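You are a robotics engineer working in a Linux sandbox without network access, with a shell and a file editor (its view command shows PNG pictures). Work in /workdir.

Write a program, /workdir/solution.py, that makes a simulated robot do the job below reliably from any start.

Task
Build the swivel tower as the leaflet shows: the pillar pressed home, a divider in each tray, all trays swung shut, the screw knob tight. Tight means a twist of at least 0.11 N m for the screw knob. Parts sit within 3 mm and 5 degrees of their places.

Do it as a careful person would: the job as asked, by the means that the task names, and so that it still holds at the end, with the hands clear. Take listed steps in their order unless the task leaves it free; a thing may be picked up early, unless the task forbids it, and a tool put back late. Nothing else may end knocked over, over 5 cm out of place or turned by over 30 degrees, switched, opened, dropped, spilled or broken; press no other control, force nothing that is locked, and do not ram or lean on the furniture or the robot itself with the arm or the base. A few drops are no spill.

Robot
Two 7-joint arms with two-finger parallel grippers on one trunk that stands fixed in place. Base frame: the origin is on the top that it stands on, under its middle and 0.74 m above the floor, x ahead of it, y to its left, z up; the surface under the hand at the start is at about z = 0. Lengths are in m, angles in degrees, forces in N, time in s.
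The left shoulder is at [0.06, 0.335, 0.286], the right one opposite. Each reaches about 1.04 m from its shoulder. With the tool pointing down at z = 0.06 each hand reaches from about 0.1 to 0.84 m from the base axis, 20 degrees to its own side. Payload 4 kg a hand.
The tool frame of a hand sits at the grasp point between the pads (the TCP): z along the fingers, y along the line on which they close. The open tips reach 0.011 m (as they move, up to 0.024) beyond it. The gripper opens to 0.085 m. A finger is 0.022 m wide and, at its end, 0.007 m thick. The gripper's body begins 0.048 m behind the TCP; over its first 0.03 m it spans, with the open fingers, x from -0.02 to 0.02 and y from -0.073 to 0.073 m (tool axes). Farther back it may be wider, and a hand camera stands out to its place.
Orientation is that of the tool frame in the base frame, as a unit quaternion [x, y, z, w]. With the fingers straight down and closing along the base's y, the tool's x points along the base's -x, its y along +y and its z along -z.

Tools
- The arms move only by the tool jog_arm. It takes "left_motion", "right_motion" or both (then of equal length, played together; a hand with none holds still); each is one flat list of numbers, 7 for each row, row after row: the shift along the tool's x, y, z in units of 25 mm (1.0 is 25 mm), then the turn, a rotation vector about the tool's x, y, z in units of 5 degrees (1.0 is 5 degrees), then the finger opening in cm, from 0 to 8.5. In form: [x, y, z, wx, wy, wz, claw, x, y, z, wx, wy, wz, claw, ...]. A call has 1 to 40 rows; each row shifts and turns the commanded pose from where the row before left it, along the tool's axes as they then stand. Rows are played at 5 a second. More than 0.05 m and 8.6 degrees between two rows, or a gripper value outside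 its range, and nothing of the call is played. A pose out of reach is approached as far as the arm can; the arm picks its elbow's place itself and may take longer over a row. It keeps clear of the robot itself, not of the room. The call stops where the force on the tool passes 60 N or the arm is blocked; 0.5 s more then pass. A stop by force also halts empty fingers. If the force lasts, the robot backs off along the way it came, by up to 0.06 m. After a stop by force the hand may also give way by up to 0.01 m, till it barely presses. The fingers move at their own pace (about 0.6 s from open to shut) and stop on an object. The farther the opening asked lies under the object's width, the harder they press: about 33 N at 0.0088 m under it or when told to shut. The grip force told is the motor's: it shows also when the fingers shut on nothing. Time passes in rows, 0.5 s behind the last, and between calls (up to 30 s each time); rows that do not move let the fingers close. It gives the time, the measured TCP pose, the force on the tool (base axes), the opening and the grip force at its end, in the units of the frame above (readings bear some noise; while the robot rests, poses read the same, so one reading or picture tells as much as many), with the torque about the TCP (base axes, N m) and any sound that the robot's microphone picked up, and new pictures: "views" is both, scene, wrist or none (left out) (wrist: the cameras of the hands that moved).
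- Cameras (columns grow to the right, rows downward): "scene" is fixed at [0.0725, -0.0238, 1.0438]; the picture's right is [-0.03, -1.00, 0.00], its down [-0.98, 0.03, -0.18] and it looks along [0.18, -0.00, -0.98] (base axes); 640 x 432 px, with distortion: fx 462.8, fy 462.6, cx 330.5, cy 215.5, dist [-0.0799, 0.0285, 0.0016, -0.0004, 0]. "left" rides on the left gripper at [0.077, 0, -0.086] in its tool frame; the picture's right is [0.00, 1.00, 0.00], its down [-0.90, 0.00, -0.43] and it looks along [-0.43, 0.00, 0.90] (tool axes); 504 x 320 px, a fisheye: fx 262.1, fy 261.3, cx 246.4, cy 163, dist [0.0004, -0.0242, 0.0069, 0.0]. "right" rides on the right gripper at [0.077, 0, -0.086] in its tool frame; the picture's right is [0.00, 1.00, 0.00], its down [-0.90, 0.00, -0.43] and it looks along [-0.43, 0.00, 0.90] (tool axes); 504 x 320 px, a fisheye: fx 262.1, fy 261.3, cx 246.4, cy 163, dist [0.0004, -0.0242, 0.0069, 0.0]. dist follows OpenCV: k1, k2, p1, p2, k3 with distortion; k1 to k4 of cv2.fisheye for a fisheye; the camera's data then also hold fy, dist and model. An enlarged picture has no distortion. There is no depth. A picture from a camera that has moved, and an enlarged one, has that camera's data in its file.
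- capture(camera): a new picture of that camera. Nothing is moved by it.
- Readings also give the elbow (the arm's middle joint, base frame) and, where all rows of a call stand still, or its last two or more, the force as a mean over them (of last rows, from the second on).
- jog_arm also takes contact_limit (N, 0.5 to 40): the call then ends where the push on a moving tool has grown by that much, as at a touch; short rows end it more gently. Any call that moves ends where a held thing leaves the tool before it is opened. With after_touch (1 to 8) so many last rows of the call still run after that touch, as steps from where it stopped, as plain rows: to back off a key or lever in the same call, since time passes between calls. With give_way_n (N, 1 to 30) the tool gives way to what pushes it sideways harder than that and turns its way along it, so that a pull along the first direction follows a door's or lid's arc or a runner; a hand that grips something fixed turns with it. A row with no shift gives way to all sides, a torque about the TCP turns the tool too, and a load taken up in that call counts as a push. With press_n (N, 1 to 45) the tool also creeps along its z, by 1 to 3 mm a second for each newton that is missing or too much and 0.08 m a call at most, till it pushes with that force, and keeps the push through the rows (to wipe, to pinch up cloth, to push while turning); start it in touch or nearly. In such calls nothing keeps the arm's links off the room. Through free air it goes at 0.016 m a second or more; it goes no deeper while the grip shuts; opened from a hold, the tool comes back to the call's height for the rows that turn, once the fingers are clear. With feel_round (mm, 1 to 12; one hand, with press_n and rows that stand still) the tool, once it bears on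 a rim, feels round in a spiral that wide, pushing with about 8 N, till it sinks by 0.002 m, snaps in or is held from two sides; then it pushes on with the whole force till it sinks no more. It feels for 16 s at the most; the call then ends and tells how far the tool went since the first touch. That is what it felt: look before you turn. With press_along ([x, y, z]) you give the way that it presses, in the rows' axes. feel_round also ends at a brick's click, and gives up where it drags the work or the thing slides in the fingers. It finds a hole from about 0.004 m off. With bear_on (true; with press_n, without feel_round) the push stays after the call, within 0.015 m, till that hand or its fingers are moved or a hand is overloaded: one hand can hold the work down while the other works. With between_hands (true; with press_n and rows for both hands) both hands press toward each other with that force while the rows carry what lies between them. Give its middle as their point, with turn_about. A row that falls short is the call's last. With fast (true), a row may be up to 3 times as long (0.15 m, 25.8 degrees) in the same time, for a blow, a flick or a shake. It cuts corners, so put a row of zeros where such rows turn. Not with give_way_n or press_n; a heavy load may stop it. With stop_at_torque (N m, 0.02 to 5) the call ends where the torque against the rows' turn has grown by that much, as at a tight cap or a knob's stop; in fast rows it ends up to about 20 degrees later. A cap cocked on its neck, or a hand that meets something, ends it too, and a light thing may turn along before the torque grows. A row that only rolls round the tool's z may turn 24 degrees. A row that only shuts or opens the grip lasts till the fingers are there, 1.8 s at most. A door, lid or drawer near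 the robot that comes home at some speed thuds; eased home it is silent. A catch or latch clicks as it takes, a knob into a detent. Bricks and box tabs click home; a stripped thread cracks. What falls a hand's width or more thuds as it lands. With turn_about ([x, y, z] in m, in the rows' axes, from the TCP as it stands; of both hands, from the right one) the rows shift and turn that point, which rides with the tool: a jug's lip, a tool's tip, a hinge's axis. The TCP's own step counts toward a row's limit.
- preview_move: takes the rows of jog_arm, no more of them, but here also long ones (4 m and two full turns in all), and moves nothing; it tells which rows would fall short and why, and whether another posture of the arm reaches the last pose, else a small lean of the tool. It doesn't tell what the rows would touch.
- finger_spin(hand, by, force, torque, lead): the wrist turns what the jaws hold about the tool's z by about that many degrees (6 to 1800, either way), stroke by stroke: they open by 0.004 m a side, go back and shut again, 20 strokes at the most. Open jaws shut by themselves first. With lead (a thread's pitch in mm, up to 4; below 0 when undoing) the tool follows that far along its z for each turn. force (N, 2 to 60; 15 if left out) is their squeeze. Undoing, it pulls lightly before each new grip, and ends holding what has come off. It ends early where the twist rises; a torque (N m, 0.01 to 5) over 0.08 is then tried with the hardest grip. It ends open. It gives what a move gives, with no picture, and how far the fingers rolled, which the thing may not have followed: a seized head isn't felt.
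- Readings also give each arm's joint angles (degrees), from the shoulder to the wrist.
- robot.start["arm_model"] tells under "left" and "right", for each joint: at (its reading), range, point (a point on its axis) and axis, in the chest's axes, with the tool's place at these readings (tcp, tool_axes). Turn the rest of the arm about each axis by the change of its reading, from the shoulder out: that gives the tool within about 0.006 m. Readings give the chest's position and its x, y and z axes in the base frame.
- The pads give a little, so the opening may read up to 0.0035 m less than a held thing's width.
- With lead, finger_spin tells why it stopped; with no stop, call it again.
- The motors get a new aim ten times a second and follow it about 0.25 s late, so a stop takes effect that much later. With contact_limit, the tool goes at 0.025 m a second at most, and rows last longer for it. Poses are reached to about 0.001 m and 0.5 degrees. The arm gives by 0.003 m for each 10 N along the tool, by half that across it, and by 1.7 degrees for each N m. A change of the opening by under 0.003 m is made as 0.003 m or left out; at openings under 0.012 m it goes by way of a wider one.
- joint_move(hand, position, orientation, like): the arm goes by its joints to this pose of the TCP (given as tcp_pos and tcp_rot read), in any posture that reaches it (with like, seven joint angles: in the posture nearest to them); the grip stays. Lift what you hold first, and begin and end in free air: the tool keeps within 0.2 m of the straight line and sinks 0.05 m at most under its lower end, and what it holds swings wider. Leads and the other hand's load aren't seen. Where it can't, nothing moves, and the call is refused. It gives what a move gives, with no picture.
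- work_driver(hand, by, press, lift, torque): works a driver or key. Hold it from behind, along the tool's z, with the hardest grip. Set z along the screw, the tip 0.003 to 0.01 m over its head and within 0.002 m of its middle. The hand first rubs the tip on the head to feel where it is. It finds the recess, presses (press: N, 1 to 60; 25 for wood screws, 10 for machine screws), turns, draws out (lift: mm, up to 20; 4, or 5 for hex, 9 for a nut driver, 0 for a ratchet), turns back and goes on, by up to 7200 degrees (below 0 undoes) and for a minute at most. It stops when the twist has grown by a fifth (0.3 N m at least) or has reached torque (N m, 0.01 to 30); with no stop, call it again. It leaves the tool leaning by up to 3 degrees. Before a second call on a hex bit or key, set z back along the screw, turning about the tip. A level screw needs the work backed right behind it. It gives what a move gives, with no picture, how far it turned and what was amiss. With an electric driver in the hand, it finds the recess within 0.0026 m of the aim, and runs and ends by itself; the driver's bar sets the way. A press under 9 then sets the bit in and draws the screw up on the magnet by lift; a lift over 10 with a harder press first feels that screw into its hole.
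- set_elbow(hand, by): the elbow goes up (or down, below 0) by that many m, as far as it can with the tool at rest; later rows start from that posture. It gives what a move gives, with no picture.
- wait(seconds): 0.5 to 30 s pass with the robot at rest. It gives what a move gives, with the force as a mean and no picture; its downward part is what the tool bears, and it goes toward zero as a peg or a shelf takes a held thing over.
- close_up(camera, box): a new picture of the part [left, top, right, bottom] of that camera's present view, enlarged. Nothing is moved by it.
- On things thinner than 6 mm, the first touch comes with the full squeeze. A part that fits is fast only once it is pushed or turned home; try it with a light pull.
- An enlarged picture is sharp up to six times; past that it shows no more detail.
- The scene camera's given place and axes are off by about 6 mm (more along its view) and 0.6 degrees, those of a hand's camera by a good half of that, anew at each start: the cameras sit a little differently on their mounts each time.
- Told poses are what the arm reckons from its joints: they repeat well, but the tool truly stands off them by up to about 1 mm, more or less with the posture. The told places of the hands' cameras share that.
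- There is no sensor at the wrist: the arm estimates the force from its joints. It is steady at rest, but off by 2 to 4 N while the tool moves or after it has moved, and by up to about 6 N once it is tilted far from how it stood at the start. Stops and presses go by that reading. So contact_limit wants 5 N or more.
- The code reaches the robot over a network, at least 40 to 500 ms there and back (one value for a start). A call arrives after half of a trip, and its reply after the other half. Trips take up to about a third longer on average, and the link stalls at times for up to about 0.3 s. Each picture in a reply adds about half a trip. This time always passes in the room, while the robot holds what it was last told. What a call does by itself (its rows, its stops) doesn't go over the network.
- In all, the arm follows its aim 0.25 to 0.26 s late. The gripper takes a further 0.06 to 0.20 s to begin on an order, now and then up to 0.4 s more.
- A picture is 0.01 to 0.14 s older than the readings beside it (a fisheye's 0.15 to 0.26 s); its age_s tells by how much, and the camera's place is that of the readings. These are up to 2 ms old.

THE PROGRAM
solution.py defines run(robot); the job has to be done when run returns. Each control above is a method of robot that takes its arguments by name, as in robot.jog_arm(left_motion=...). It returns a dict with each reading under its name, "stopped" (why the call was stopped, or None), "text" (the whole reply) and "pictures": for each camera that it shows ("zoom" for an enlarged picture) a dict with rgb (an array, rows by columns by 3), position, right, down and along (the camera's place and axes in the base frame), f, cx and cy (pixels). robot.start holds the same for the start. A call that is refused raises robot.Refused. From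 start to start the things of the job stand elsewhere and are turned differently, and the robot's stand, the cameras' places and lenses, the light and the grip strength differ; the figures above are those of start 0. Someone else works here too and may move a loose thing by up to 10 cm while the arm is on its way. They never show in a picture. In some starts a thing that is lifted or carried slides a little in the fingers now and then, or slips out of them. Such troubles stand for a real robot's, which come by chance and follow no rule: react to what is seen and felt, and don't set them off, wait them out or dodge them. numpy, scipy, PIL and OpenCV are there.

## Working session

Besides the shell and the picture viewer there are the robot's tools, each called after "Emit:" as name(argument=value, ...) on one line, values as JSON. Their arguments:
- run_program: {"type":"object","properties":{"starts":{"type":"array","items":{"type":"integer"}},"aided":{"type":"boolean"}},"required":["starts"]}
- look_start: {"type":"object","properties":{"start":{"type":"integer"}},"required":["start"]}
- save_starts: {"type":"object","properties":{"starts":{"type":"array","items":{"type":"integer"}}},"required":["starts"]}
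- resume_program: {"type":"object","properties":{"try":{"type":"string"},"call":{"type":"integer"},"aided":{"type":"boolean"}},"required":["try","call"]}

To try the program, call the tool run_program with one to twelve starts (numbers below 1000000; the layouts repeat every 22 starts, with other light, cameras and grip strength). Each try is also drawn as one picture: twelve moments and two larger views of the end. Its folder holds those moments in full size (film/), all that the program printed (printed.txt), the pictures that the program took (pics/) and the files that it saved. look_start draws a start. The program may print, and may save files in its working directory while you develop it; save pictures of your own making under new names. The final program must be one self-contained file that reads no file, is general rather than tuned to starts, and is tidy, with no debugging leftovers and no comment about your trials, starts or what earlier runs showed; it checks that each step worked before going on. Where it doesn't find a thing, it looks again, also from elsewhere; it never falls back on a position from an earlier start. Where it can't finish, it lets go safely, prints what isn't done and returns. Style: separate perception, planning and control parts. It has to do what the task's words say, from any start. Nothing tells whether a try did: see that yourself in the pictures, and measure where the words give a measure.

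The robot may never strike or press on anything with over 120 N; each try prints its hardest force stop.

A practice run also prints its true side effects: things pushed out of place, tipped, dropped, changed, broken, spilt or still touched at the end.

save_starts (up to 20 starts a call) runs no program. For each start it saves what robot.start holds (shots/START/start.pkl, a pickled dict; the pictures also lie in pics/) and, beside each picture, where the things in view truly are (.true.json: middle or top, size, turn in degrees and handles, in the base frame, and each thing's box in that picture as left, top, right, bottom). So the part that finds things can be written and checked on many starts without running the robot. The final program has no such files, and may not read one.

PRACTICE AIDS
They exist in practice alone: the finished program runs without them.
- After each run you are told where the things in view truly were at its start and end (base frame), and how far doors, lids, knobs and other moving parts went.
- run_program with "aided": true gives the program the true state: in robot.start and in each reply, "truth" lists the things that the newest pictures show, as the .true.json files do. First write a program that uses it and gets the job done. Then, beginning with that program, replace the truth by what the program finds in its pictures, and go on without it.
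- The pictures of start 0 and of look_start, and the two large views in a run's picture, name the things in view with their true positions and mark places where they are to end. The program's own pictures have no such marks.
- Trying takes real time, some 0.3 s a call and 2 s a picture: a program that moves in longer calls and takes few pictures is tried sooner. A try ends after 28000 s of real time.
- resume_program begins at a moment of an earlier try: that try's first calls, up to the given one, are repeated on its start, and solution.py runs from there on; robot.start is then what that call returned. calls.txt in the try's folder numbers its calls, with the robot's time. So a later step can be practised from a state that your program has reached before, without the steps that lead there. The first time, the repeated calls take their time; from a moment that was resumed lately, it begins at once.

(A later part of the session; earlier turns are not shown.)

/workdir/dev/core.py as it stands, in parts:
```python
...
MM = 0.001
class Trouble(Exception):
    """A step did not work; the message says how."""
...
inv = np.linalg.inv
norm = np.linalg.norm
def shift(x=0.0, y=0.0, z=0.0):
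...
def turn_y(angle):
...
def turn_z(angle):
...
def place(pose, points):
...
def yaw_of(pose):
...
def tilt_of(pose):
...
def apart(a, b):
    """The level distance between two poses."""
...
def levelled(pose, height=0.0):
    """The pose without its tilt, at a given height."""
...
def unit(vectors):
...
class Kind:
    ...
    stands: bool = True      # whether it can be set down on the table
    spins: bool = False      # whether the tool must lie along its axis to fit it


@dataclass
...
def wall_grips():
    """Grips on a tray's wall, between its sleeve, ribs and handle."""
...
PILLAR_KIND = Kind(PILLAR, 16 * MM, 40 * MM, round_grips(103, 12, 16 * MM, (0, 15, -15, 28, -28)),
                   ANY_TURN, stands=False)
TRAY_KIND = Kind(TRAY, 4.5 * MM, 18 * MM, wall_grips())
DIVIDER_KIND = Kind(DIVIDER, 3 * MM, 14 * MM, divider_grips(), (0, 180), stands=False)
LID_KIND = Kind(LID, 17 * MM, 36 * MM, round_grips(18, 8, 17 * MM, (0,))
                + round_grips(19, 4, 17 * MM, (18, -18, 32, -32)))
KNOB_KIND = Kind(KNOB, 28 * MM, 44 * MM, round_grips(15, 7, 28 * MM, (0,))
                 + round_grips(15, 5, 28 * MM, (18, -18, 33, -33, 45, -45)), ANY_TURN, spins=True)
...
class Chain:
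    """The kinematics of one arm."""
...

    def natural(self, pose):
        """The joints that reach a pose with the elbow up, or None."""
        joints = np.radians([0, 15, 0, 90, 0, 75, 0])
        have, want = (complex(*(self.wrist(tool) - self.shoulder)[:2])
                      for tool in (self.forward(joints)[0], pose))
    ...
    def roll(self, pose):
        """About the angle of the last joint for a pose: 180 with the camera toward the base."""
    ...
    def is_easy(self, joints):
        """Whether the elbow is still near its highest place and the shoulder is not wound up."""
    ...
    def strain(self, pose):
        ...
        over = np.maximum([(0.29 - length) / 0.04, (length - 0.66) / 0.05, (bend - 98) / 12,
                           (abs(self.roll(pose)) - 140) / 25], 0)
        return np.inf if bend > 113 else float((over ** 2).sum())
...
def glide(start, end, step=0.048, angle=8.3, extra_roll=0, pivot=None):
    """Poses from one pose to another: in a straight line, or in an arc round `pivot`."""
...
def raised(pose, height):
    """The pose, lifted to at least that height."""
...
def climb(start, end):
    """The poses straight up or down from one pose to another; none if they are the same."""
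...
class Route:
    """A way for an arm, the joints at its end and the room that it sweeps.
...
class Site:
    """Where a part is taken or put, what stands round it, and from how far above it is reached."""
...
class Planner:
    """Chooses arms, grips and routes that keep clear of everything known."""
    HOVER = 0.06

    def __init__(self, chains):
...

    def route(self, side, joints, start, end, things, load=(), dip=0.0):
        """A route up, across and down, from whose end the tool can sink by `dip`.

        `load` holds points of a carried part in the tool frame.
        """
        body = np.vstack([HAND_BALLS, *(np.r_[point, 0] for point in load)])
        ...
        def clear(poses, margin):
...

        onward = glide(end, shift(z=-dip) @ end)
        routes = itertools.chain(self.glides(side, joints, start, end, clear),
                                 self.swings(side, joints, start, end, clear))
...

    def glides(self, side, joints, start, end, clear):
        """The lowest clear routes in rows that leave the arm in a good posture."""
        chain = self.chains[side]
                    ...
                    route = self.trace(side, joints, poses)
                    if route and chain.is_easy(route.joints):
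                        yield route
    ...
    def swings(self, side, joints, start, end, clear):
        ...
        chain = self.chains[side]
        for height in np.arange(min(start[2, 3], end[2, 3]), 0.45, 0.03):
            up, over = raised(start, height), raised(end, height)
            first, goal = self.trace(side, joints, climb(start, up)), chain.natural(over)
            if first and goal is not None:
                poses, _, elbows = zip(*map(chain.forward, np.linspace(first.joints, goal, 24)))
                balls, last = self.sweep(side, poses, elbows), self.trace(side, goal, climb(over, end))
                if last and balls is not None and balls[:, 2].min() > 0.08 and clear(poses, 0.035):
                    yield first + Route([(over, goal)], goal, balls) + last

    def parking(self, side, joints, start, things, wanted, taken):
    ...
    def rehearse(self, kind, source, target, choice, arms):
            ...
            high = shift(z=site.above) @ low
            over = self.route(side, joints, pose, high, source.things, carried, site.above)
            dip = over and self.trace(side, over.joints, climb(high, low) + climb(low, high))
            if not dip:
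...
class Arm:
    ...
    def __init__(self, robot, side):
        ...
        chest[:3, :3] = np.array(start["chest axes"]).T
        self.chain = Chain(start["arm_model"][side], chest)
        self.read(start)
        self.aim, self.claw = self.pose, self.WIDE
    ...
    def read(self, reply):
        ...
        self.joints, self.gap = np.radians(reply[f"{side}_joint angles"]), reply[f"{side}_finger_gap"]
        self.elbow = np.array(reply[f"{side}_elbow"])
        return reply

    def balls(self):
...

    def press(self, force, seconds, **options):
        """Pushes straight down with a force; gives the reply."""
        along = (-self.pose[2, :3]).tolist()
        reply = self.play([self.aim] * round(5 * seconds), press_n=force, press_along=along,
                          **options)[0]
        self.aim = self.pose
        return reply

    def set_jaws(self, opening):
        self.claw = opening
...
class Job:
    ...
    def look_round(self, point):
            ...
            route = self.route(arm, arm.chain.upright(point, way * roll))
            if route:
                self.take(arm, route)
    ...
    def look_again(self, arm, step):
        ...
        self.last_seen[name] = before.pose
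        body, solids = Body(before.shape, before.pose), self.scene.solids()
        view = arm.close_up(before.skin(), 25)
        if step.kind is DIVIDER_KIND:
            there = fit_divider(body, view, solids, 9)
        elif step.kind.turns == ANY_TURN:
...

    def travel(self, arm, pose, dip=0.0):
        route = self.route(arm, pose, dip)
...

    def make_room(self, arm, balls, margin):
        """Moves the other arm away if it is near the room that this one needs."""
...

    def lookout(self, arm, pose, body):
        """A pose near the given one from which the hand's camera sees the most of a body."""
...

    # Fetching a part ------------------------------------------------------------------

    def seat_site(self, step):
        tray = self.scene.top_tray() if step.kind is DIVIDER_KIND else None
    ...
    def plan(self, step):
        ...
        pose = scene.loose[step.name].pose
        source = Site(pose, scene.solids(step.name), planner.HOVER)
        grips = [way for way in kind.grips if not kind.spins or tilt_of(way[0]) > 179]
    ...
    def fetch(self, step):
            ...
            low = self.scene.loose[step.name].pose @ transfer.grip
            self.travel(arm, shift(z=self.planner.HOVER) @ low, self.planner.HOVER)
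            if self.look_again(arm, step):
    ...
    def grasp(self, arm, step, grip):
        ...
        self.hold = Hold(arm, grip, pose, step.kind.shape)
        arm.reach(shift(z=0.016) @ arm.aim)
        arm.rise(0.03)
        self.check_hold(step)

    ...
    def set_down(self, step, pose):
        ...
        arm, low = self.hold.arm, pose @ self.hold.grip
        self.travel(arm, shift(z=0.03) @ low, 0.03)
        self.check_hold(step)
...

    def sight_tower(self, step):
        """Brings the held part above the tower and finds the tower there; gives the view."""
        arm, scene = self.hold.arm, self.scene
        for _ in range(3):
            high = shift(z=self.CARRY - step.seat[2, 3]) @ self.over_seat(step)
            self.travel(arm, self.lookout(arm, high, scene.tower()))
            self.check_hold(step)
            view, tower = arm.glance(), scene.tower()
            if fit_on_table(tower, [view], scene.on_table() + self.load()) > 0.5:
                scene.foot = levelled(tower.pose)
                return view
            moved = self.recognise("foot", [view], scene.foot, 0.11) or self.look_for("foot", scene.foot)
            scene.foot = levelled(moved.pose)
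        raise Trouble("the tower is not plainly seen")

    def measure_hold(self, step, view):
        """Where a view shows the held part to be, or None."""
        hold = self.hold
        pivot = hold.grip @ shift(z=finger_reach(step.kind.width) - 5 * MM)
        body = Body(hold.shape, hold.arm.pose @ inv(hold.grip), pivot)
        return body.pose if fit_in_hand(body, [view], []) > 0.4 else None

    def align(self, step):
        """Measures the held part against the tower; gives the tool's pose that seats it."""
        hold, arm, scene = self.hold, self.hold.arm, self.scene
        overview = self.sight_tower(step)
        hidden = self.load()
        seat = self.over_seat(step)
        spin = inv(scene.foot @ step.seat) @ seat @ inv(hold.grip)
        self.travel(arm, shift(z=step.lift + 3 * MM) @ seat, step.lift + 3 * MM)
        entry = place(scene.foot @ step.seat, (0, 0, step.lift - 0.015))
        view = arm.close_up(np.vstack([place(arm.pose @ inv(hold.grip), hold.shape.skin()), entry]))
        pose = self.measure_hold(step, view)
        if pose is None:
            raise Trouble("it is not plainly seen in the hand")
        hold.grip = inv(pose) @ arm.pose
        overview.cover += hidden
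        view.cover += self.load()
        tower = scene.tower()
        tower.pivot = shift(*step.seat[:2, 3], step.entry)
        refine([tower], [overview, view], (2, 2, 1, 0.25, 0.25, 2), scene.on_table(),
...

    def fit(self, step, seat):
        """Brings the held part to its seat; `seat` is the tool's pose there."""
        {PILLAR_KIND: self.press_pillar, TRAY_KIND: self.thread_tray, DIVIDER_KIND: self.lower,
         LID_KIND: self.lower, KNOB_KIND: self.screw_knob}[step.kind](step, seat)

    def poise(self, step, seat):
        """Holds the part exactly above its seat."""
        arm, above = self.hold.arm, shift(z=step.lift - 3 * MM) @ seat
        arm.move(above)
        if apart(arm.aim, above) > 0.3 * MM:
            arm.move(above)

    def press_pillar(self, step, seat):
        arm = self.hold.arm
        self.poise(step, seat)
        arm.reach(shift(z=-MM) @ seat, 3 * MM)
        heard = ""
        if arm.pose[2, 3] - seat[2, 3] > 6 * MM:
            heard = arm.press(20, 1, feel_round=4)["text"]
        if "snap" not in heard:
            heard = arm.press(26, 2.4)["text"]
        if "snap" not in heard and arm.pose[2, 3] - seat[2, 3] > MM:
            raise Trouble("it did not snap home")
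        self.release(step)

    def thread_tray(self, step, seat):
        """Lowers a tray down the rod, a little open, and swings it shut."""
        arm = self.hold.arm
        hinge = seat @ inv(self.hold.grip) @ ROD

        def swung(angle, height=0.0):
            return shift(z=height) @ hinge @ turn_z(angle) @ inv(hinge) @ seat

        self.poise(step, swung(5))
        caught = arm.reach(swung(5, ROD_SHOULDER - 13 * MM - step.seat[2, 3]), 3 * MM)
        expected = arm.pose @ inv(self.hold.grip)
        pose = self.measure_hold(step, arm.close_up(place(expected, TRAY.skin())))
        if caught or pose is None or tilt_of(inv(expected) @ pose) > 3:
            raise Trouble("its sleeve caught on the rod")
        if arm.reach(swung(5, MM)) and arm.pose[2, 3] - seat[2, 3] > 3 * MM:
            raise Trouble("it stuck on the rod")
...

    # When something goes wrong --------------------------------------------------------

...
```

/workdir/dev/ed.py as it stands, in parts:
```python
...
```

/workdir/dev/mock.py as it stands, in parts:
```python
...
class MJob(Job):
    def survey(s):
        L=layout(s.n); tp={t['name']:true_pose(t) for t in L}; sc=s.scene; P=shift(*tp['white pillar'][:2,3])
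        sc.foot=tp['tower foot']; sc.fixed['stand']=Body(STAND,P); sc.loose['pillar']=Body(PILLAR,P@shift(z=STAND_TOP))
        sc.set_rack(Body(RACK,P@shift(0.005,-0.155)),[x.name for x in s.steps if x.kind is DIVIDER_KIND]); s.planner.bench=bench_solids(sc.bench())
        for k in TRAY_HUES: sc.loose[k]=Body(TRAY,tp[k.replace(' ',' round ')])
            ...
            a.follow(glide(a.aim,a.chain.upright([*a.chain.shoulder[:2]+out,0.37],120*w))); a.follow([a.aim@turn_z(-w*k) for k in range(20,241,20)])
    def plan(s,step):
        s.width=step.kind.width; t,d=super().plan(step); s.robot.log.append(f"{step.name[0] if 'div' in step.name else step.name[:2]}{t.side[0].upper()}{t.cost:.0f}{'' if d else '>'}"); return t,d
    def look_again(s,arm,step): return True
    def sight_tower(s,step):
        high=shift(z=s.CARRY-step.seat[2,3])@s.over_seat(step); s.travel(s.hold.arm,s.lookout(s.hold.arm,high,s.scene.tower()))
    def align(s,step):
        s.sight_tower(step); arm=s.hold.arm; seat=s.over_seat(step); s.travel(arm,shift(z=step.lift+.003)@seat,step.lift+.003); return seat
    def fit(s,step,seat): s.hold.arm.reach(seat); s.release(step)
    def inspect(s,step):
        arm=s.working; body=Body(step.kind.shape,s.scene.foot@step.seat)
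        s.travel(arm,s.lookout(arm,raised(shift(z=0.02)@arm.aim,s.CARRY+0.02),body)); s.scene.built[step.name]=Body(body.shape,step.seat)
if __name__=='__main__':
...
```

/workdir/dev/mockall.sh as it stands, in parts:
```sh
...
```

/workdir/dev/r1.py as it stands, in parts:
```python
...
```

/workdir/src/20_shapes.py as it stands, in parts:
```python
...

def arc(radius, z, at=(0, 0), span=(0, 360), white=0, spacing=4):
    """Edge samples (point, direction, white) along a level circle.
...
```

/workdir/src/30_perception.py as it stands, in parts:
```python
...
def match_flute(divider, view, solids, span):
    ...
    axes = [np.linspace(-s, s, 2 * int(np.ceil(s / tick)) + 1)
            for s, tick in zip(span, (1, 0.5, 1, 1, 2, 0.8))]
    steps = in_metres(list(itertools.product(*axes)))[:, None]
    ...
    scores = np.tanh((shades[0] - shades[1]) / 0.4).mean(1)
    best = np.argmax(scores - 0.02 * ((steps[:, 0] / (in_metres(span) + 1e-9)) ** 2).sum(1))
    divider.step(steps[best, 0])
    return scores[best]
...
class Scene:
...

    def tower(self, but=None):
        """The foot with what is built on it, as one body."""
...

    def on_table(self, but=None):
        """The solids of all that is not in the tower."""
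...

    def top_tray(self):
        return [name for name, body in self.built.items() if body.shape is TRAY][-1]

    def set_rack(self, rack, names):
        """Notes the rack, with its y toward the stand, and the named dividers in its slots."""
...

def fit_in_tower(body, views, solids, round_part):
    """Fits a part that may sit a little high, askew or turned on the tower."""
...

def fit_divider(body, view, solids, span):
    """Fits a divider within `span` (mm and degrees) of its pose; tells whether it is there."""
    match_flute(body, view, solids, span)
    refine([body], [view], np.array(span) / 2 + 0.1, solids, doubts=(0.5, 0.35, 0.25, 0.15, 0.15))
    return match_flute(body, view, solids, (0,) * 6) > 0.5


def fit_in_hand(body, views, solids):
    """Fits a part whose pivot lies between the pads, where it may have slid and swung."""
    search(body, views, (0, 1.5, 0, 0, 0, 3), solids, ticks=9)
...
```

```bash
cd /workdir/dev; python3 - <<'E'
from ed import *
# ---- perception
sub('30','''    best = np.argmax(scores - 0.02 * ((steps[:, 0] / (in_metres(span) + 1e-9)) ** 2).sum(1))
''','''    far = ((steps[:, 0] / (in_metres(span) + 1e-9)) ** 2).sum(1)
    best = np.argmax(scores - 0.02 * far - 0.08 * (abs(steps[:, 0, 4]) > 1e-6))
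''')
sub('30','(1, 0.5, 1, 1, 2, 0.8))]','(1, 0.6, 1, 1, 2, 0.8))]')
between('30','def fit_divider(','def fit_in_hand','''def fit_divider(body, view, solids, span):
    """Fits a divider within `span` (mm and degrees) of its pose; tells whether it is there."""
    match_flute(body, view, solids, span)
    freedom = np.minimum(span, (1, 0.7, 1, 0, 0.15, 0.8))
    refine([body], [view], freedom, solids, doubts=(0.5, 0.35, 0.25, 0.15, 0.15))
    return match_flute(body, view, solids, (0,) * 6) > 0.35


''')
between('30','def fit_in_hand',None,'''def fit_in_hand(body, view):
    """Fits a part whose pivot lies between the pads, where it may have slid and swung."""
    if body.shape is DIVIDER:
        return fit_divider(body, view, [], (6, 2.4, 4, 0, 10, 0))
    search(body, [view], (0, 2.4, 0, 0, 0, 3), ticks=13)
    search(body, [view], (5, 0, 3, 0, 6, 0), ticks=17)
    refine([body], [view], (2, 0.8, 1.5, 1, 2.5, 2), doubts=(1.0, 0.7, 0.5, 0.3, 0.2))
    return agreement(body, [view], [], 0.08) > 0.4
''')
sub('30',"freedom = np.minimum(span, (1, 0.7, 1, 0, 0.15, 0.8))","freedom = np.minimum(np.add(span, (0, 0, 0, 0, 0, 0.5)), (1, 0.7, 1, 0, 0.15, 0.8))")
between('30','    def tower(self','    def on_table','''    def tower(self, but=None, bare=False):
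        """The foot with what is built on it, as one body; a bare one shows foot and pillar only."""
        parts = [body for name, body in self.built.items() if name != but]
        layers = [body for body in parts if body.shape in (TRAY, LID) and not bare]
        shown = [Body(FOOT, shift()), *(body for body in parts if body.shape is PILLAR)]
        shown += layers[-1:]
        return Body(assembly(shown, [body for body in parts if body not in shown]), self.foot)

    def refit(self, views, solids, pivot):
        """Fits the tower closely at a point, then its top tray; gives the views' agreement."""
        base, solids = self.tower(bare=True), solids + self.on_table()
        base.pose, base.pivot = levelled(self.foot), shift(*pivot)
        refine([base], views, (2, 2, 1, 0.25, 0.25, 2), solids, doubts=(1, 0.6, 0.4, 0.25, 0.2))
        self.foot = levelled(base.frame, base.frame[2, 3]) @ inv(base.pivot)
        name = self.open_tray()
        if name:
            noted = self.built[name].pose
            tray = Body(TRAY, self.foot @ swung(yaw_of(noted), noted[2, 3]), ROD)
            others = solids + self.tower(name).solids()
            search(tray, views, (0, 0, 0, 0, 0, 6), others, ticks=25)
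            refine([tray], views[-1:], (0.7, 0.7, 0.5, 0, 0, 2), others)
            self.built[name].pose = levelled(inv(self.foot) @ tray.pose, noted[2, 3])
        return agreement(base, views, solids, 0.1)

    def seat(self, step):
        """Where a part belongs; a divider goes where its tray has swung to."""
        if step.kind.shape is DIVIDER:
            return self.foot @ self.built[self.open_tray()].pose @ shift(z=TRAY_FLOOR)
        return self.foot @ step.seat

''')
between('30','    def top_tray','    def set_rack','''    def open_tray(self):
        """The name of the top tray, unless there is none or the lid is on it."""
        layers = [name for name, body in self.built.items() if body.shape in (TRAY, LID)]
        return layers[-1] if layers and layers[-1] in TRAY_HUES else None

''')
sub('20','''def arc(radius''','''def swung(angle, height=0.0):
    """The pose in the tower of a tray that is swung open by an angle."""
    return shift(z=height) @ ROD @ turn_z(angle) @ inv(ROD)


def arc(radius''')
# ---- planning
sub('40','''                           (abs(self.roll(pose)) - 140) / 25], 0)''','''                           (32 - bend) / 14, (abs(self.roll(pose)) - 140) / 25], 0)''')
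between('40','        routes = itertools.chain(self.glides','    def glides','''        chain, glides = self.chains[side], list(self.glides(side, joints, start, end, clear))
        routes = itertools.chain((route for route in glides if chain.is_easy(route.joints)),
                                 self.swings(side, joints, start, end, clear), glides)
        return next((route for route in routes if self.trace(side, route.joints, onward)), None)

''')
sub('40','"""The lowest clear routes in rows that leave the arm in a good posture."""','"""The lowest clear routes in rows: a straight one, and one round the shoulder."""')
sub('40','if route and chain.is_easy(route.joints):','if route:')
sub('40','''        chain, glides = self.chains[side], list(self.glides(side, joints, start, end, clear))
        routes = itertools.chain((route for route in glides if chain.is_easy(route.joints)),
                                 self.swings(side, joints, start, end, clear), glides)
''','''        glides, spare = itertools.tee(self.glides(side, joints, start, end, clear))
        easy = (route for route in glides if self.chains[side].is_easy(route.joints))
        routes = itertools.chain(easy, self.swings(side, joints, start, end, clear), spare)
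''')
# ---- control
sub('50','''        self.chain = Chain(start["arm_model"][side], chest)
''','''        self.chain, self.heard = Chain(start["arm_model"][side], chest), ""
''')
sub('50','''        self.elbow = np.array(reply[f"{side}_elbow"])
''','''        self.elbow = np.array(reply[f"{side}_elbow"])
        self.heard += str(reply.get("heard", ""))
''')
between('50','    def press(','    def set_jaws','''    def press(self, force, seconds, **options):
        """Pushes straight down with a force."""
        along = (-self.pose[2, :3]).tolist()
        self.play([self.aim] * round(5 * seconds), press_n=force, press_along=along, **options)
        self.aim = self.pose

''')
# ---- job
sub('60','''            there = fit_divider(body, view, solids, 9)''','''            there = fit_divider(body, view, solids, (4, 9, 0, 0, 0, 1.6))''')
sub('60','''        body, solids = Body(before.shape, before.pose), self.scene.solids()
''','''        body, solids = Body(before.shape, before.pose), self.surroundings(step)
''')
between('60','    def seat_site','    def plan(','''    def surroundings(self, step):
        """The solids round a part, less the tray that a divider is to go into."""
        tray = self.scene.open_tray() if step.kind is DIVIDER_KIND else None
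        return self.scene.solids(step.name, tray)

    def seat_site(self, step):
        return Site(self.scene.seat(step), self.surroundings(step), step.lift)

''')
sub('60','source = Site(pose, scene.solids(step.name), planner.HOVER)','source = Site(pose, self.surroundings(step), planner.HOVER)')
between('60','    def sight_tower','    def fit(','''    def sight_tower(self, step):
        """Brings the held part above the tower and finds the tower there; gives the view."""
        arm, scene = self.hold.arm, self.scene
        for _ in range(3):
            high = shift(z=self.CARRY - step.seat[2, 3]) @ self.over_seat(step)
            self.travel(arm, self.lookout(arm, high, scene.tower()))
            self.check_hold(step)
            view, tower, noted = arm.glance(), scene.tower(), scene.foot
            view.cover += self.load()
            search(tower, [view], (6, 6, 0, 0, 0, 4), scene.on_table(), ticks=13)
            scene.foot = tower.pose
            if scene.refit([view], [], (0, 0, 0.05)) > 0.42:
                return view
            scene.foot = noted
            moved = self.recognise("foot", [view], noted, 0.11) or self.look_for("foot", noted)
            scene.foot = levelled(moved.pose)
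        raise Trouble("the tower is not plainly seen")

    def measure_hold(self, step, *points):
        """Looks closely at the held part; gives its pose, or None, and the view."""
        hold = self.hold
        pivot = hold.grip @ shift(z=finger_reach(step.kind.width) - 5 * MM)
        body = Body(hold.shape, hold.arm.pose @ inv(hold.grip), pivot)
        view = hold.arm.close_up(np.vstack([body.skin(), *points]))
        return body.pose if fit_in_hand(body, view) else None, view

    def has_tipped(self, step):
        """Whether the held part has been tipped in the fingers by what it met."""
        pose = self.measure_hold(step)[0]
        return pose is None or tilt_of(self.hold.grip @ inv(self.hold.arm.pose) @ pose) > 3

    def align(self, step):
        """Measures the held part against the tower; gives the tool's pose that seats it."""
        hold, arm, scene = self.hold, self.hold.arm, self.scene
        overview = self.sight_tower(step)
        seat = self.over_seat(step)
        spin = inv(scene.seat(step)) @ seat @ inv(hold.grip)
        self.travel(arm, shift(z=step.lift + 3 * MM) @ seat, step.lift + 3 * MM)
        pose, view = self.measure_hold(step, place(scene.seat(step), (0, 0, step.lift - 0.015)))
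        if pose is None:
            raise Trouble("it is not plainly seen in the hand")
        hold.grip = inv(pose) @ arm.pose
        view.cover += self.load()
        scene.refit([overview, view], [], (*step.seat[:2, 3], step.entry))
        return scene.seat(step) @ spin @ hold.grip

''')
between('60','    def fit(','    # When something goes wrong','''    def fit(self, step, seat):
        """Brings the held part to its seat; `seat` is the tool's pose there."""
        {PILLAR_KIND: self.press_pillar, TRAY_KIND: self.thread_tray, LID_KIND: self.lower_lid,
         DIVIDER_KIND: self.slot_divider, KNOB_KIND: self.screw_knob}[step.kind](step, seat)

    def poise(self, pose):
        """Holds the tool as exactly as can be at a pose in free air."""
        arm = self.hold.arm
        arm.move(pose)
        if apart(arm.aim, pose) > 0.3 * MM:
            arm.move(pose)

    def short_of(self, seat):
        """How far the tool stands above a pose."""
        return self.hold.arm.pose[2, 3] - seat[2, 3]

    def press_pillar(self, step, seat):
        arm = self.hold.arm
        self.poise(shift(z=step.lift - 3 * MM) @ seat)
        arm.heard = ""
        arm.reach(shift(z=-MM) @ seat, 3 * MM)
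        if self.short_of(seat) > 6 * MM:
            arm.press(20, 1, feel_round=4)
        for force in (26, 36):
            if "snap" not in arm.heard and self.short_of(seat) < 6 * MM:
                arm.press(force, 2.4)
        if "snap" not in arm.heard and self.short_of(seat) > 0:
            raise Trouble("it did not snap home")
        self.release(step)

    def thread_tray(self, step, seat):
        """Lowers a tray down the rod, a little open, and swings it shut."""
        arm, frame = self.hold.arm, seat @ inv(self.hold.grip)

        def at(angle, height):
            return frame @ swung(angle, height) @ self.hold.grip

        self.poise(at(5, step.lift - 3 * MM))
        caught = arm.reach(at(5, ROD_SHOULDER - 13 * MM - step.seat[2, 3]), 3 * MM)
        if caught or self.has_tipped(step):
            raise Trouble("its sleeve caught on the rod")
        if arm.reach(at(5, MM)) and self.short_of(seat) > 3 * MM:
            raise Trouble("it stuck on the rod")
        arm.feel([at(angle, MM) for angle in (4, 3, 2, 1, 0)])
        self.release(step)

    def slot_divider(self, step, seat):
        """Puts a divider in with one end first, and swings its tray shut by it."""
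        arm, site = self.hold.arm, self.seat_site(step)
        held = inv(site.pose) @ seat

        def at(x, z, tilt=0):
            return site.pose @ shift(x * MM, 0, z * MM) @ turn_y(tilt) @ held

        end = min((-1, 1), key=lambda end: 0.4 * end
                  + self.planner.crowding(at(0, 21, 4 * end), arm.gap, site.things))
        self.poise(at(-1.8 * end, 27, 4 * end))
        way = [(-1.8, 24, 4), (-1.8, 21, 4), (-1.8, 21, 4), (0.9, 21, 4), (0.9, 21, 4),
               (0.9, 19.5, 2), (0.6, 17, 0), *((0, z, 0) for z in (14, 11, 8, 5, 2.5, 0.5))]
        touched = arm.feel([at(x * end, z, tilt * end) for x, z, tilt in way])
        if (touched and self.short_of(seat) > 3 * MM) or self.has_tipped(step):
            raise Trouble("it met something above its place")
        shut = self.scene.foot @ swung(-0.4) @ step.seat @ shift(-0.7 * MM, 0, 0.5 * MM) @ held
        arm.reach(shut, MM)
        self.release(step)

    def lower_lid(self, step, seat):
        arm = self.hold.arm
        self.poise(shift(z=step.lift - 3 * MM) @ seat)
        touched = arm.reach(shift(z=-0.5 * MM) @ seat, 2.5 * MM)
        print("lid", touched, self.short_of(seat) / MM)
        if (touched and self.short_of(seat) > 4.5 * MM) or self.has_tipped(step):
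            raise Trouble("it met something above its place")
        self.release(step)

    def screw_knob(self, step, seat):
        arm = self.hold.arm
        self.poise(shift(z=step.lift - 3 * MM) @ seat)
        print("knob", arm.reach(seat, 2 * MM), self.short_of(seat) / MM)
        for _ in range(3):
            reply = arm.spin(1800, lead=1, torque=0.17, force=20)
            print(reply["text"][reply["text"].index("chest axes"):][70:], self.short_of(seat) / MM)
            if reply["stopped"]:
                break
        self.release(step)

    def inspect(self, step):
        """Checks by a picture that a part sits in its place, and notes it as built."""
        arm, scene = self.working, self.scene
        body = Body(step.kind.shape, scene.seat(step))
        self.last_seen[step.name] = body.pose
        high = raised(shift(z=0.02) @ arm.aim, self.CARRY + 0.02)
        self.travel(arm, self.lookout(arm, high, body))
        view = arm.close_up(np.vstack([body.skin(), scene.tower().skin()]))
        scene.refit([view], body.solids(), body.pose[:3, 3] - scene.foot[:3, 3])
        body.pose = scene.seat(step)
        if step.kind is DIVIDER_KIND:
            there = fit_divider(body, view, self.surroundings(step), (1, 3, 4, 0, 0, 4.8))
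        else:
            there = fit_in_tower(body, [view], scene.tower().solids()) > 0.45
        if not there:
            raise Trouble("it is not seen in its place")
        pose = inv(scene.foot) @ body.pose
        off = inv(step.seat) @ pose
        if norm(off[:3, 3]) > step.kind.leeway or tilt_of(off) > 3.5 or abs(yaw_of(off)) > 8:
            scene.loose[step.name] = body
            raise Trouble("it does not sit right")
        angle = yaw_of(off) if step.kind is TRAY_KIND else 0
        scene.built[step.name] = Body(body.shape, swung(angle) @ step.seat)

''')
sub('60','body.pose[:3, 3] - scene.foot[:3, 3])','step.seat[:3, 3])')
between('30','def fit_in_tower','def fit_divider','''def fit_in_tower(body, views, solids):
    """Fits a part that may sit a little high, askew or turned on the tower."""
    turning = 8 if body.shape in (TRAY, LID) else 0
    search(body, views, (3, 3, 3, 0, 0, turning), solids, ticks=7)
    refine([body], views, (2, 2, 1.5, 2, 2, turning), solids, doubts=(1.5, 1, 0.7, 0.4, 0.25))
    return agreement(body, views, solids, 0.1)


''')
sub('40','''    spins: bool = False      # whether the tool must lie along its axis to fit it
''','''    spins: bool = False      # whether the tool must lie along its axis to fit it
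    leeway: float = 2.5 * MM  # how far from its seat it may be seen to sit
''')
sub('40','ANY_TURN, stands=False)','ANY_TURN, stands=False, leeway=8 * MM)')
sub('40','18 * MM, wall_grips())','18 * MM, wall_grips(), leeway=5 * MM)')
sub('60','''        arm.reach(shift(z=0.016) @ arm.aim)
        arm.rise(0.03)
''','''        on_tower = apart(pose, self.scene.foot) < 0.06
        arm.reach(shift(z=max(0.016, on_tower * (step.entry - pose[2, 3]))) @ arm.aim)
        arm.rise(0.03)
''')
E
cd ..; grep -n "top_tray\|def swung\|hinge" src/*; sed -i 's/s.scene.foot@step.seat)/s.scene.seat(step))/' dev/mock.py; bash dev/mockall.sh
```

```text
src/20_shapes.py:20:def swung(angle, height=0.0):
0 piR0 blL0 dL1 grR1 dL1 yeL0 dL1 orR0 dR1 reL0 dR0 liR0 knL1 [knob: the left arm has no free way] SHORT left [61.0, 70.0, -19.0, 12.0, 18.0, 99.0, 115.0] [ 0.38 -0.3   0.19] perform/back_off/rise/move/follow [Stopped, as the left arm fell short: out of reach. Not done:] SHORT left [62.0, 70.0, -19.0, 10.0, 18.0, 101.0, 115.0] [ 0.38 -0.3   0.22] <module>/run/withdraw/move/follow [While withdrawin
1 piR0 blL3 dL1 grR1 dL1 yeL0 dL1 orR0 dR1 reR0 dR0 liR0 knL0 | T390 c12 sw119 e6 g62
2 piR0 blL0 dL1 grR1 dL1 yeL0 dL1 orR0 dR1 reL0 dR0 liR0 knR0 | T373 c12 sw87 e5 g115
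3 piL0 blL1 dL1 grR0 dL2 yeL0 dL2 orR0 dR1 reR0 dR0 liR0 knR1 | T371 c13 sw118 e4 g69
4 piL0 blL2 dL2 grR2 dL2 yeL1 dL3 orL1 dR1 reR0 dR0 liL0 knL0 | T354 c18 sw138 e3 g68
5 piL0 blL1 dL1 grR1 dL1 yeL0 dL1 orR0 dR1 reR0 dR0 liR0 knR0 | T339 c12 sw68 e2 g62
6 piL0 blR0 dL2 grL1> grR0 dR2 yeR0 dR2 orL1> orR0 dL1 reL0 dL0 liL0 knR2> knL0 | T415 c38 sw74 e0 g65
7 piL0 blL0 dL2 grR1 dL2 yeL0 dL2 orR0 dR1 reL0 dR0 liR0 knL0 | T370 c13 sw118 e6 g63
8 piL0 blL1 dL1 grR1 dL1 yeR1 dL1 orR0 dR1 reL0 dR0 liL0 knR2> knR0 | T398 c16 sw72 e3 g21
9 piR1 blR2 dR3 grR1 dR2 yeR2 dR2 orL1 dR1 reR0 dR0 liR0 knR1> knL0 | T362 c12 sw56 e1 g26
10 piL0 blL1> blL0 dL1 grR2 dL1 yeL0 dL1 orR0 dR1 reR0 dR0 liR0 knL3 | T359 c22 sw119 e1 g31
11 piR0 blR1 dR6 grL1> grR1 dR6 yeR0 dR6 orL2 dR1 reL1 dL1 liL1 knR0 | T359 c22 sw80 e1 g23
12 piL0 blL1 dL1 grR1 dL1 yeL0 dL1 orR0 dR1 reR0 dR0 liR0 knL0 | T366 c14 sw90 e4 g69
13 piL0 blL2 dL2 grL1 dL3 yeL1 dL2 orL0 dL1 reL0 dL0 liL1 knL0 | T303 c9 sw72 e1 g147
14 piL0 blL1 dR2 grR0 dR2 yeL0 dR3 orR0 dR1 reL0 dR0 liL0 knL1> knL0 | T382 c24 sw77 e5 g63
15 piR0 blR1 dL2 grL2 dR2 yeR0 dR1 orL1 dR1 reL0 dR0 liR0 knR1 | T331 c12 sw76 e0 g39
16 piR0 blL1 [d blue tray: no arm can bring it to its place] [Stopped, as the d blue tray would not go into its place. Not] | T82 c5 sw137 e1 g80
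17 piL0 blR1 dL2 grL1 dR2 yeR0 dR2 orL1 dL1 reL0 dR0 liL0 knR1 | T331 c10 sw95 e1 g68
18 piR0 blL4 dL2 grR2 dL2 yeL0 dL2 orR0 dR1 reR0 dR0 liL0 knR1 | T368 c18 sw70 e2 g22
19 piL0 blR0 dR2 grL2 dR2 yeR0 dR2 orR2 dR1 reL0 dR0 liL0 knR0 | T308 c7 sw75 e0 g50
```

```bash
cd /workdir/dev; cat why.py; python3 why.py 16 'divider of the blue tray' 12 2>&1 | cut -c1-220 | tail -40
```

```text
from mock import *
import core
n=int(sys.argv[1]); name=sys.argv[2]
m=Mock(n); j=MJob(m); j.n=n; j.ATTEMPTS=1; m.attach(j); on=[False]
op=MJob.plan
def plan(s,step):
    on[0]=step.name==name
    if on[0]: print({h:np.degrees(a.joints).round().tolist() for h,a in s.arms.items()},'src',s.scene.loose[name].pose[:3,3],'tgt',(s.scene.foot@step.seat)[:3,3])
    return op(s,step)
MJob.plan=plan
oc=Planner.choices
def choices(s,*a):
    c=oc(s,*a)
    if on[0]: print('choices',len(c),[(x.side[0],round(x.cost,1)) for x in c[:3]])
    return c
Planner.choices=choices
ot=Planner.trace; cnt=[0]
def trace(s,side,joints,poses):
    r=ot(s,side,joints,poses)
    if on[0] and r is None and cnt[0]<int(sys.argv[3]):
        cnt[0]+=1; ch=s.chains[side]; k=max([i for i in range(len(poses)+1) if ch.follow(joints,poses[:i])])
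        q=ch.follow(joints,poses[:k])[0]
        print(' trace fail',side,k,len(poses),np.degrees(q).round().tolist(),poses[min(k,len(poses)-1)][:3,3],'->',poses[-1][:3,3],round(ch.roll(poses[-1])))
    return r
Planner.trace=trace
orr=Planner.route
def route(s,*a):
    r=orr(s,*a)
    if on[0] and r is None and cnt[0]<int(sys.argv[3]): cnt[0]+=1; print(' route fail',a[0],a[2][:3,3],a[3][:3,3])
    return r
Planner.route=route
j.run()
{'left': [61.0, 46.0, -24.0, 61.0, 17.0, 76.0, 88.0], 'right': [-74.0, 31.0, 47.0, 71.0, -22.0, 87.0, 137.0]} src [ 0.48  -0.333  0.008] tgt [ 0.239 -0.196  0.018]
choices 16 [('r', np.float64(2.8)), ('l', np.float64(3.0)), ('r', np.float64(3.7))]
 trace fail right 0 24 [-14.0, 23.0, -16.0, 135.0, -78.0, -6.0, 79.0] [ 0.464 -0.333  0.136] -> [ 0.252 -0.205  0.082] -136
 trace fail right 0 24 [-14.0, 23.0, -16.0, 135.0, -78.0, -6.0, 79.0] [ 0.464 -0.333  0.136] -> [ 0.252 -0.205  0.082] -136
 trace fail right 0 1 [-14.0, 23.0, -16.0, 135.0, -78.0, -6.0, 79.0] [ 0.464 -0.333  0.142] -> [ 0.464 -0.333  0.142] 0
 trace fail right 0 2 [-14.0, 23.0, -16.0, 135.0, -78.0, -6.0, 79.0] [ 0.464 -0.333  0.138] -> [ 0.464 -0.333  0.172] 0
 trace fail right 0 3 [-14.0, 23.0, -16.0, 135.0, -78.0, -6.0, 79.0] [ 0.464 -0.333  0.136] -> [ 0.464 -0.333  0.202] 0
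 trace fail right 0 3 [-14.0, 23.0, -16.0, 135.0, -78.0, -6.0, 79.0] [ 0.464 -0.333  0.146] -> [ 0.464 -0.333  0.232] 0
 trace fail right 0 4 [-14.0, 23.0, -16.0, 135.0, -78.0, -6.0, 79.0] [ 0.464 -0.333  0.143] -> [ 0.464 -0.333  0.262] 0
 trace fail right 0 4 [-14.0, 23.0, -16.0, 135.0, -78.0, -6.0, 79.0] [ 0.464 -0.333  0.151] -> [ 0.464 -0.333  0.292] 0
 trace fail right 0 5 [-14.0, 23.0, -16.0, 135.0, -78.0, -6.0, 79.0] [ 0.464 -0.333  0.147] -> [ 0.464 -0.333  0.322] 0
 trace fail right 0 6 [-14.0, 23.0, -16.0, 135.0, -78.0, -6.0, 79.0] [ 0.464 -0.333  0.145] -> [ 0.464 -0.333  0.352] 0
 trace fail right 0 6 [-14.0, 23.0, -16.0, 135.0, -78.0, -6.0, 79.0] [ 0.464 -0.333  0.15 ] -> [ 0.464 -0.333  0.382] 0
 trace fail right 0 7 [-14.0, 23.0, -16.0, 135.0, -78.0, -6.0, 79.0] [ 0.464 -0.333  0.148] -> [ 0.464 -0.333  0.412] 0
divider of the blue tray: no arm can bring it to its place
Stopped, as the divider of the blue tray would not go into its place. Not done: divider of the blue tray, green tray, divider of the green tray, yellow tray, divider of the yellow tray, orange tray, divider of the orange
```

```bash
cd /workdir/dev; python3 - <<'E'
from ed import *
sub('40','''    def natural(self, pose):
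        """The joints that reach a pose with the elbow up, or None."""
        joints = np.radians([0, 15, 0, 90, 0, 75, 0])
''','''    def natural(self, pose, swivel):
        """The joints that reach a pose with the elbow up and the third at `swivel`, or None."""
        joints = np.radians([0, 15, swivel, 90, 0, 75, 0])
''')
sub('40','''things, load=(), dip=0.0):
        """A route up, across and down, from whose end the tool can sink by `dip`.

        `load` holds points of a carried part in the tool frame.
''','''things, load=(), dip=0.0, fussy=False):
        """A route up, across and down, from whose end the tool can sink by `dip` and rise again.

        `load` holds points of a carried part in the tool frame.  A fussy route must leave the
        arm in a good posture.
''')
sub('40','''        onward = glide(end, shift(z=-dip) @ end)
''','''        low = shift(z=-dip) @ end
        onward = climb(end, low) + climb(low, raised(end, self.HEADROOM if dip else 0))
''')
sub('40','''        routes = itertools.chain(easy, self.swings(side, joints, start, end, clear), spare)
''','''        swings = self.swings(side, joints, start, end, clear)
        routes = itertools.chain(easy, swings, () if fussy else spare)
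''')
sub('40','''    HOVER = 0.06
''','''    HOVER, HEADROOM = 0.06, 0.21
''')
sub('40','''        for height in np.arange(min(start[2, 3], end[2, 3]), 0.45, 0.03):
            up, over = raised(start, height), raised(end, height)
            first, goal = self.trace(side, joints, climb(start, up)), chain.natural(over)
            if first and goal is not None:
                poses, _, elbows = zip(*map(chain.forward, np.linspace(first.joints, goal, 24)))
                balls, last = self.sweep(side, poses, elbows), self.trace(side, goal, climb(over, end))
                if last and balls is not None and balls[:, 2].min() > 0.08 and clear(poses, 0.035):
                    yield first + Route([(over, goal)], goal, balls) + last
''','''        heights = np.arange(min(start[2, 3], end[2, 3]), 0.45, 0.03)
        for swivel in (0, 35, -35):
            for height in heights[heights > 0.11]:
                up, over = raised(start, height), raised(end, height)
                goal = chain.natural(over, swivel)
                first = goal is not None and self.trace(side, joints, climb(start, up))
                last = first and self.trace(side, goal, climb(over, end))
                if not last:
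                    continue
                poses, _, elbows = zip(*map(chain.forward, np.linspace(first.joints, goal, 24)))
                balls = self.sweep(side, poses, elbows)
                if balls is not None and balls[:, 2].min() > 0.08 and clear(poses, 0.035):
                    yield first + Route([(over, goal)], goal, balls) + last
                    break
''')
sub('40','''carried, site.above)
            dip =''','''carried, site.above, True)
            dip =''')
between('60','    def lookout(','    # Fetching','''    def watch(self, arm, pose, body):
        """Goes to the pose near a given one from which the camera sees the most of a body."""
        load = [solid.moved(inv(arm.pose)) for solid in self.load()]
        site = Site(pose, self.scene.solids(), 0)

        def loss(spot):
            camera = arm.camera(spot)
            eye = place(inv(body.pose), camera.pose[:3, 3])
            points = place(body.pose, body.shape.samples(eye)[:, :3])
            seen = camera.visible(points, body.solids() + [solid.moved(spot) for solid in load])
            return (apart(spot, pose) - seen.mean()
                    + 0.05 * min(self.planner.effort(arm.side, site, spot, arm.gap), 20))

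        back, aside = (unit(pose[:3, k] * [-1, -1, 0]) for k in (0, 1))
        spots = sorted((shift(*x * back + y * aside) @ pose
                        for x in (0, 0.035, 0.07) for y in (0, 0.04, -0.04)), key=loss)
        self.travel(arm, *spots[:3], pose)

''')
between('60','    def travel(','    def make_room','''    def travel(self, arm, *poses, dip=0.0):
        """Goes to the first of some poses to which there is a free way."""
        route = next(filter(None, (self.route(arm, pose, dip) for pose in poses)), None)
        if route is None:
            raise Trouble(f"the {arm.side} arm has no free way")
        self.take(arm, route)

''')
sub('60','self.travel(arm, self.lookout(arm, high, scene.tower()))','self.watch(arm, high, scene.tower())')
sub('60','self.travel(arm, self.lookout(arm, high, body))','self.watch(arm, high, body)')
sub('60','@ low, self.planner.HOVER)','@ low, dip=self.planner.HOVER)')
sub('60','@ low, 0.03)','@ low, dip=0.03)')
sub('60','@ seat, step.lift + 3 * MM)','@ seat, dip=step.lift + 3 * MM)')
s=open('mock.py').read()
s=s.replace('s.travel(s.hold.arm,s.lookout(s.hold.arm,high,s.scene.tower()))','s.watch(s.hold.arm,high,s.scene.tower())').replace('@seat,step.lift+.003)','@seat,dip=step.lift+.003)').replace('s.travel(arm,s.lookout(arm,raised(shift(z=0.02)@arm.aim,s.CARRY+0.02),body))','s.watch(arm,raised(shift(z=0.02)@arm.aim,s.CARRY+0.02),body)')
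s=s.replace("P=shift(*tp['white pillar'][:2,3])","""P=shift(*tp['white pillar'][:2,3])
        if s.m is not None:
            tp={t['name']:true_pose(t) for t in layout(s.m)}; d=P@inv(shift(*tp['white pillar'][:2,3])); tp={k:d@v for k,v in tp.items()}""")
s=s.replace("m=Mock(n); j=MJob(m); j.n=n;","m=Mock(n%100); j=MJob(m); j.n=n%100; j.m=n//100-1 if n>=100 else None;")
open('mock.py','w').write(s)
s=open('why.py').read().replace("m=Mock(n); j=MJob(m); j.n=n;","m=Mock(n%100); j=MJob(m); j.n=n%100; j.m=n//100-1 if n>=100 else None;"); open('why.py','w').write(s)
E
cd ..; bash dev/mockall.sh
```

```text
0 piR0 blL0 dL1 grR1 dL1 yeL0 dL1 orR0 dR1 reL0 dR0 liR0 knR1 | T346 c11 sw71 e2 g72
1 piR0 blL3 dL1 grR1 dL1 yeL0 dL1 orR0 dR1 reR0 dR0 liR0 knL0 | T393 c11 sw119 e6 g62
2 piR0 blL0 dL1 grR1 dR2 yeR1> yeR0 dR2 orR0 dR1 reR0 dR0 liR0 knR0 | T360 c46 sw76 e4 g115
3 piL0 blL1 dL1 grR0 dL2 yeL0 dL2 orR0 dR1 reR0 dR0 liR0 knR1 | T371 c10 sw118 e4 g69
4 piL0 blL2 dL2 grR2 dL2 yeL1 dL3 orL1 dR1 reR0 dR0 liL0 knL0 | T354 c15 sw138 e3 g68
5 piL0 blL1 dL1 grR1 dL1 yeL0 dL1 orR0 dR1 reR0 dR0 liR0 knR0 | T339 c10 sw68 e2 g62
6 piL0 blR0 dL2 grL2 dR2 yeR0 dR2 orL1> orR0 dL1 reL0 dL0 liL0 knR2> knL0 | T417 c21 sw72 e4 g62
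7 piL0 blL0 dL2 grR1 dL2 yeL0 dL2 orR0 dR1 reL0 dR0 liR0 knL0 | T370 c12 sw118 e6 g63
8 piL0 blL1 dL1 grR1 dL1 yeR1 dL1 orR0 dR1 reL0 dR0 liL0 knR2> knR0 | T398 c16 sw72 e3 g21
9 piR1 blR2 dR3 grR1 dR2 yeR2 dR2 orL1 dR1 reR0 dR0 liR0 knR1> knL0 | T362 c11 sw56 e1 g26
10 piL0 blL1> blL0 dL1 grR2 dL1 yeL0 dL1 orR0 dR1 reR0 dR0 liR0 knL3 | T359 c19 sw119 e1 g31
11 piR0 blR1 dR6 grL1> grR1 dR6 yeR0 dR6 orL2 dR1 reL1 dL1 liL1 knR0 | T360 c17 sw80 e1 g23
12 piL0 blL1 dL1 grR1 dL1 yeL0 dL1 orR0 dR1 reR0 dR0 liR0 knL0 | T367 c13 sw90 e4 g69
13 piL0 blL2 dL2 grL1 dL2 yeL1 dL2 orL0 dL1 reL0 dL0 liL1 knL0 | T362 c7 sw115 e6 g93
14 piL0 blL1 dR2 grR0 dR2 yeL0 dR3 orR0 dR1 reL0 dR0 liL0 knL1> knL0 | T384 c16 sw110 e5 g63
15 piR0 blR1 dL2 grL2 dR2 yeR0 dR1 orL1 dR1 reL0 dR0 liR0 knR1 | T331 c8 sw76 e0 g39
16 piR0 blL1 dR4 grL1 dR2 yeL2 dR2 orL0 dR1 reL0 dR0 liL0 knR1 | T416 c9 sw137 e6 g71
17 piL0 blR1 dL2 grL1 dR2 yeR0 dR2 orL1 dL1 reL0 dR0 liL0 knR1 | T331 c8 sw95 e1 g68
18 piR0 blL4 dL2 grR2 dL2 yeL0 dL2 orR0 dR1 reR0 dR0 liL0 knR1 | T368 c21 sw70 e2 g22
19 piL0 blR0 dR2 grL2 dR2 yeR0 dR2 orR2 dR1 reL0 dR0 liL0 knR0 | T308 c7 sw75 e0 g50
```

```bash
cd /workdir; ./build.sh dev/rec.py; cp -r dev /tmp/devbg; sed -i 's|/workdir/dev|/tmp/devbg|' /tmp/devbg/util.py; cd /tmp/devbg; OMP_NUM_THREADS=1 OPENBLAS_NUM_THREADS=1 nohup python3 mock.py '[100*(1+(7*k+3*(k//20)+5)%20)+k%20 for k in range(40)]' > /tmp/bg.txt 2>&1 &
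```

```text
(no output)
```

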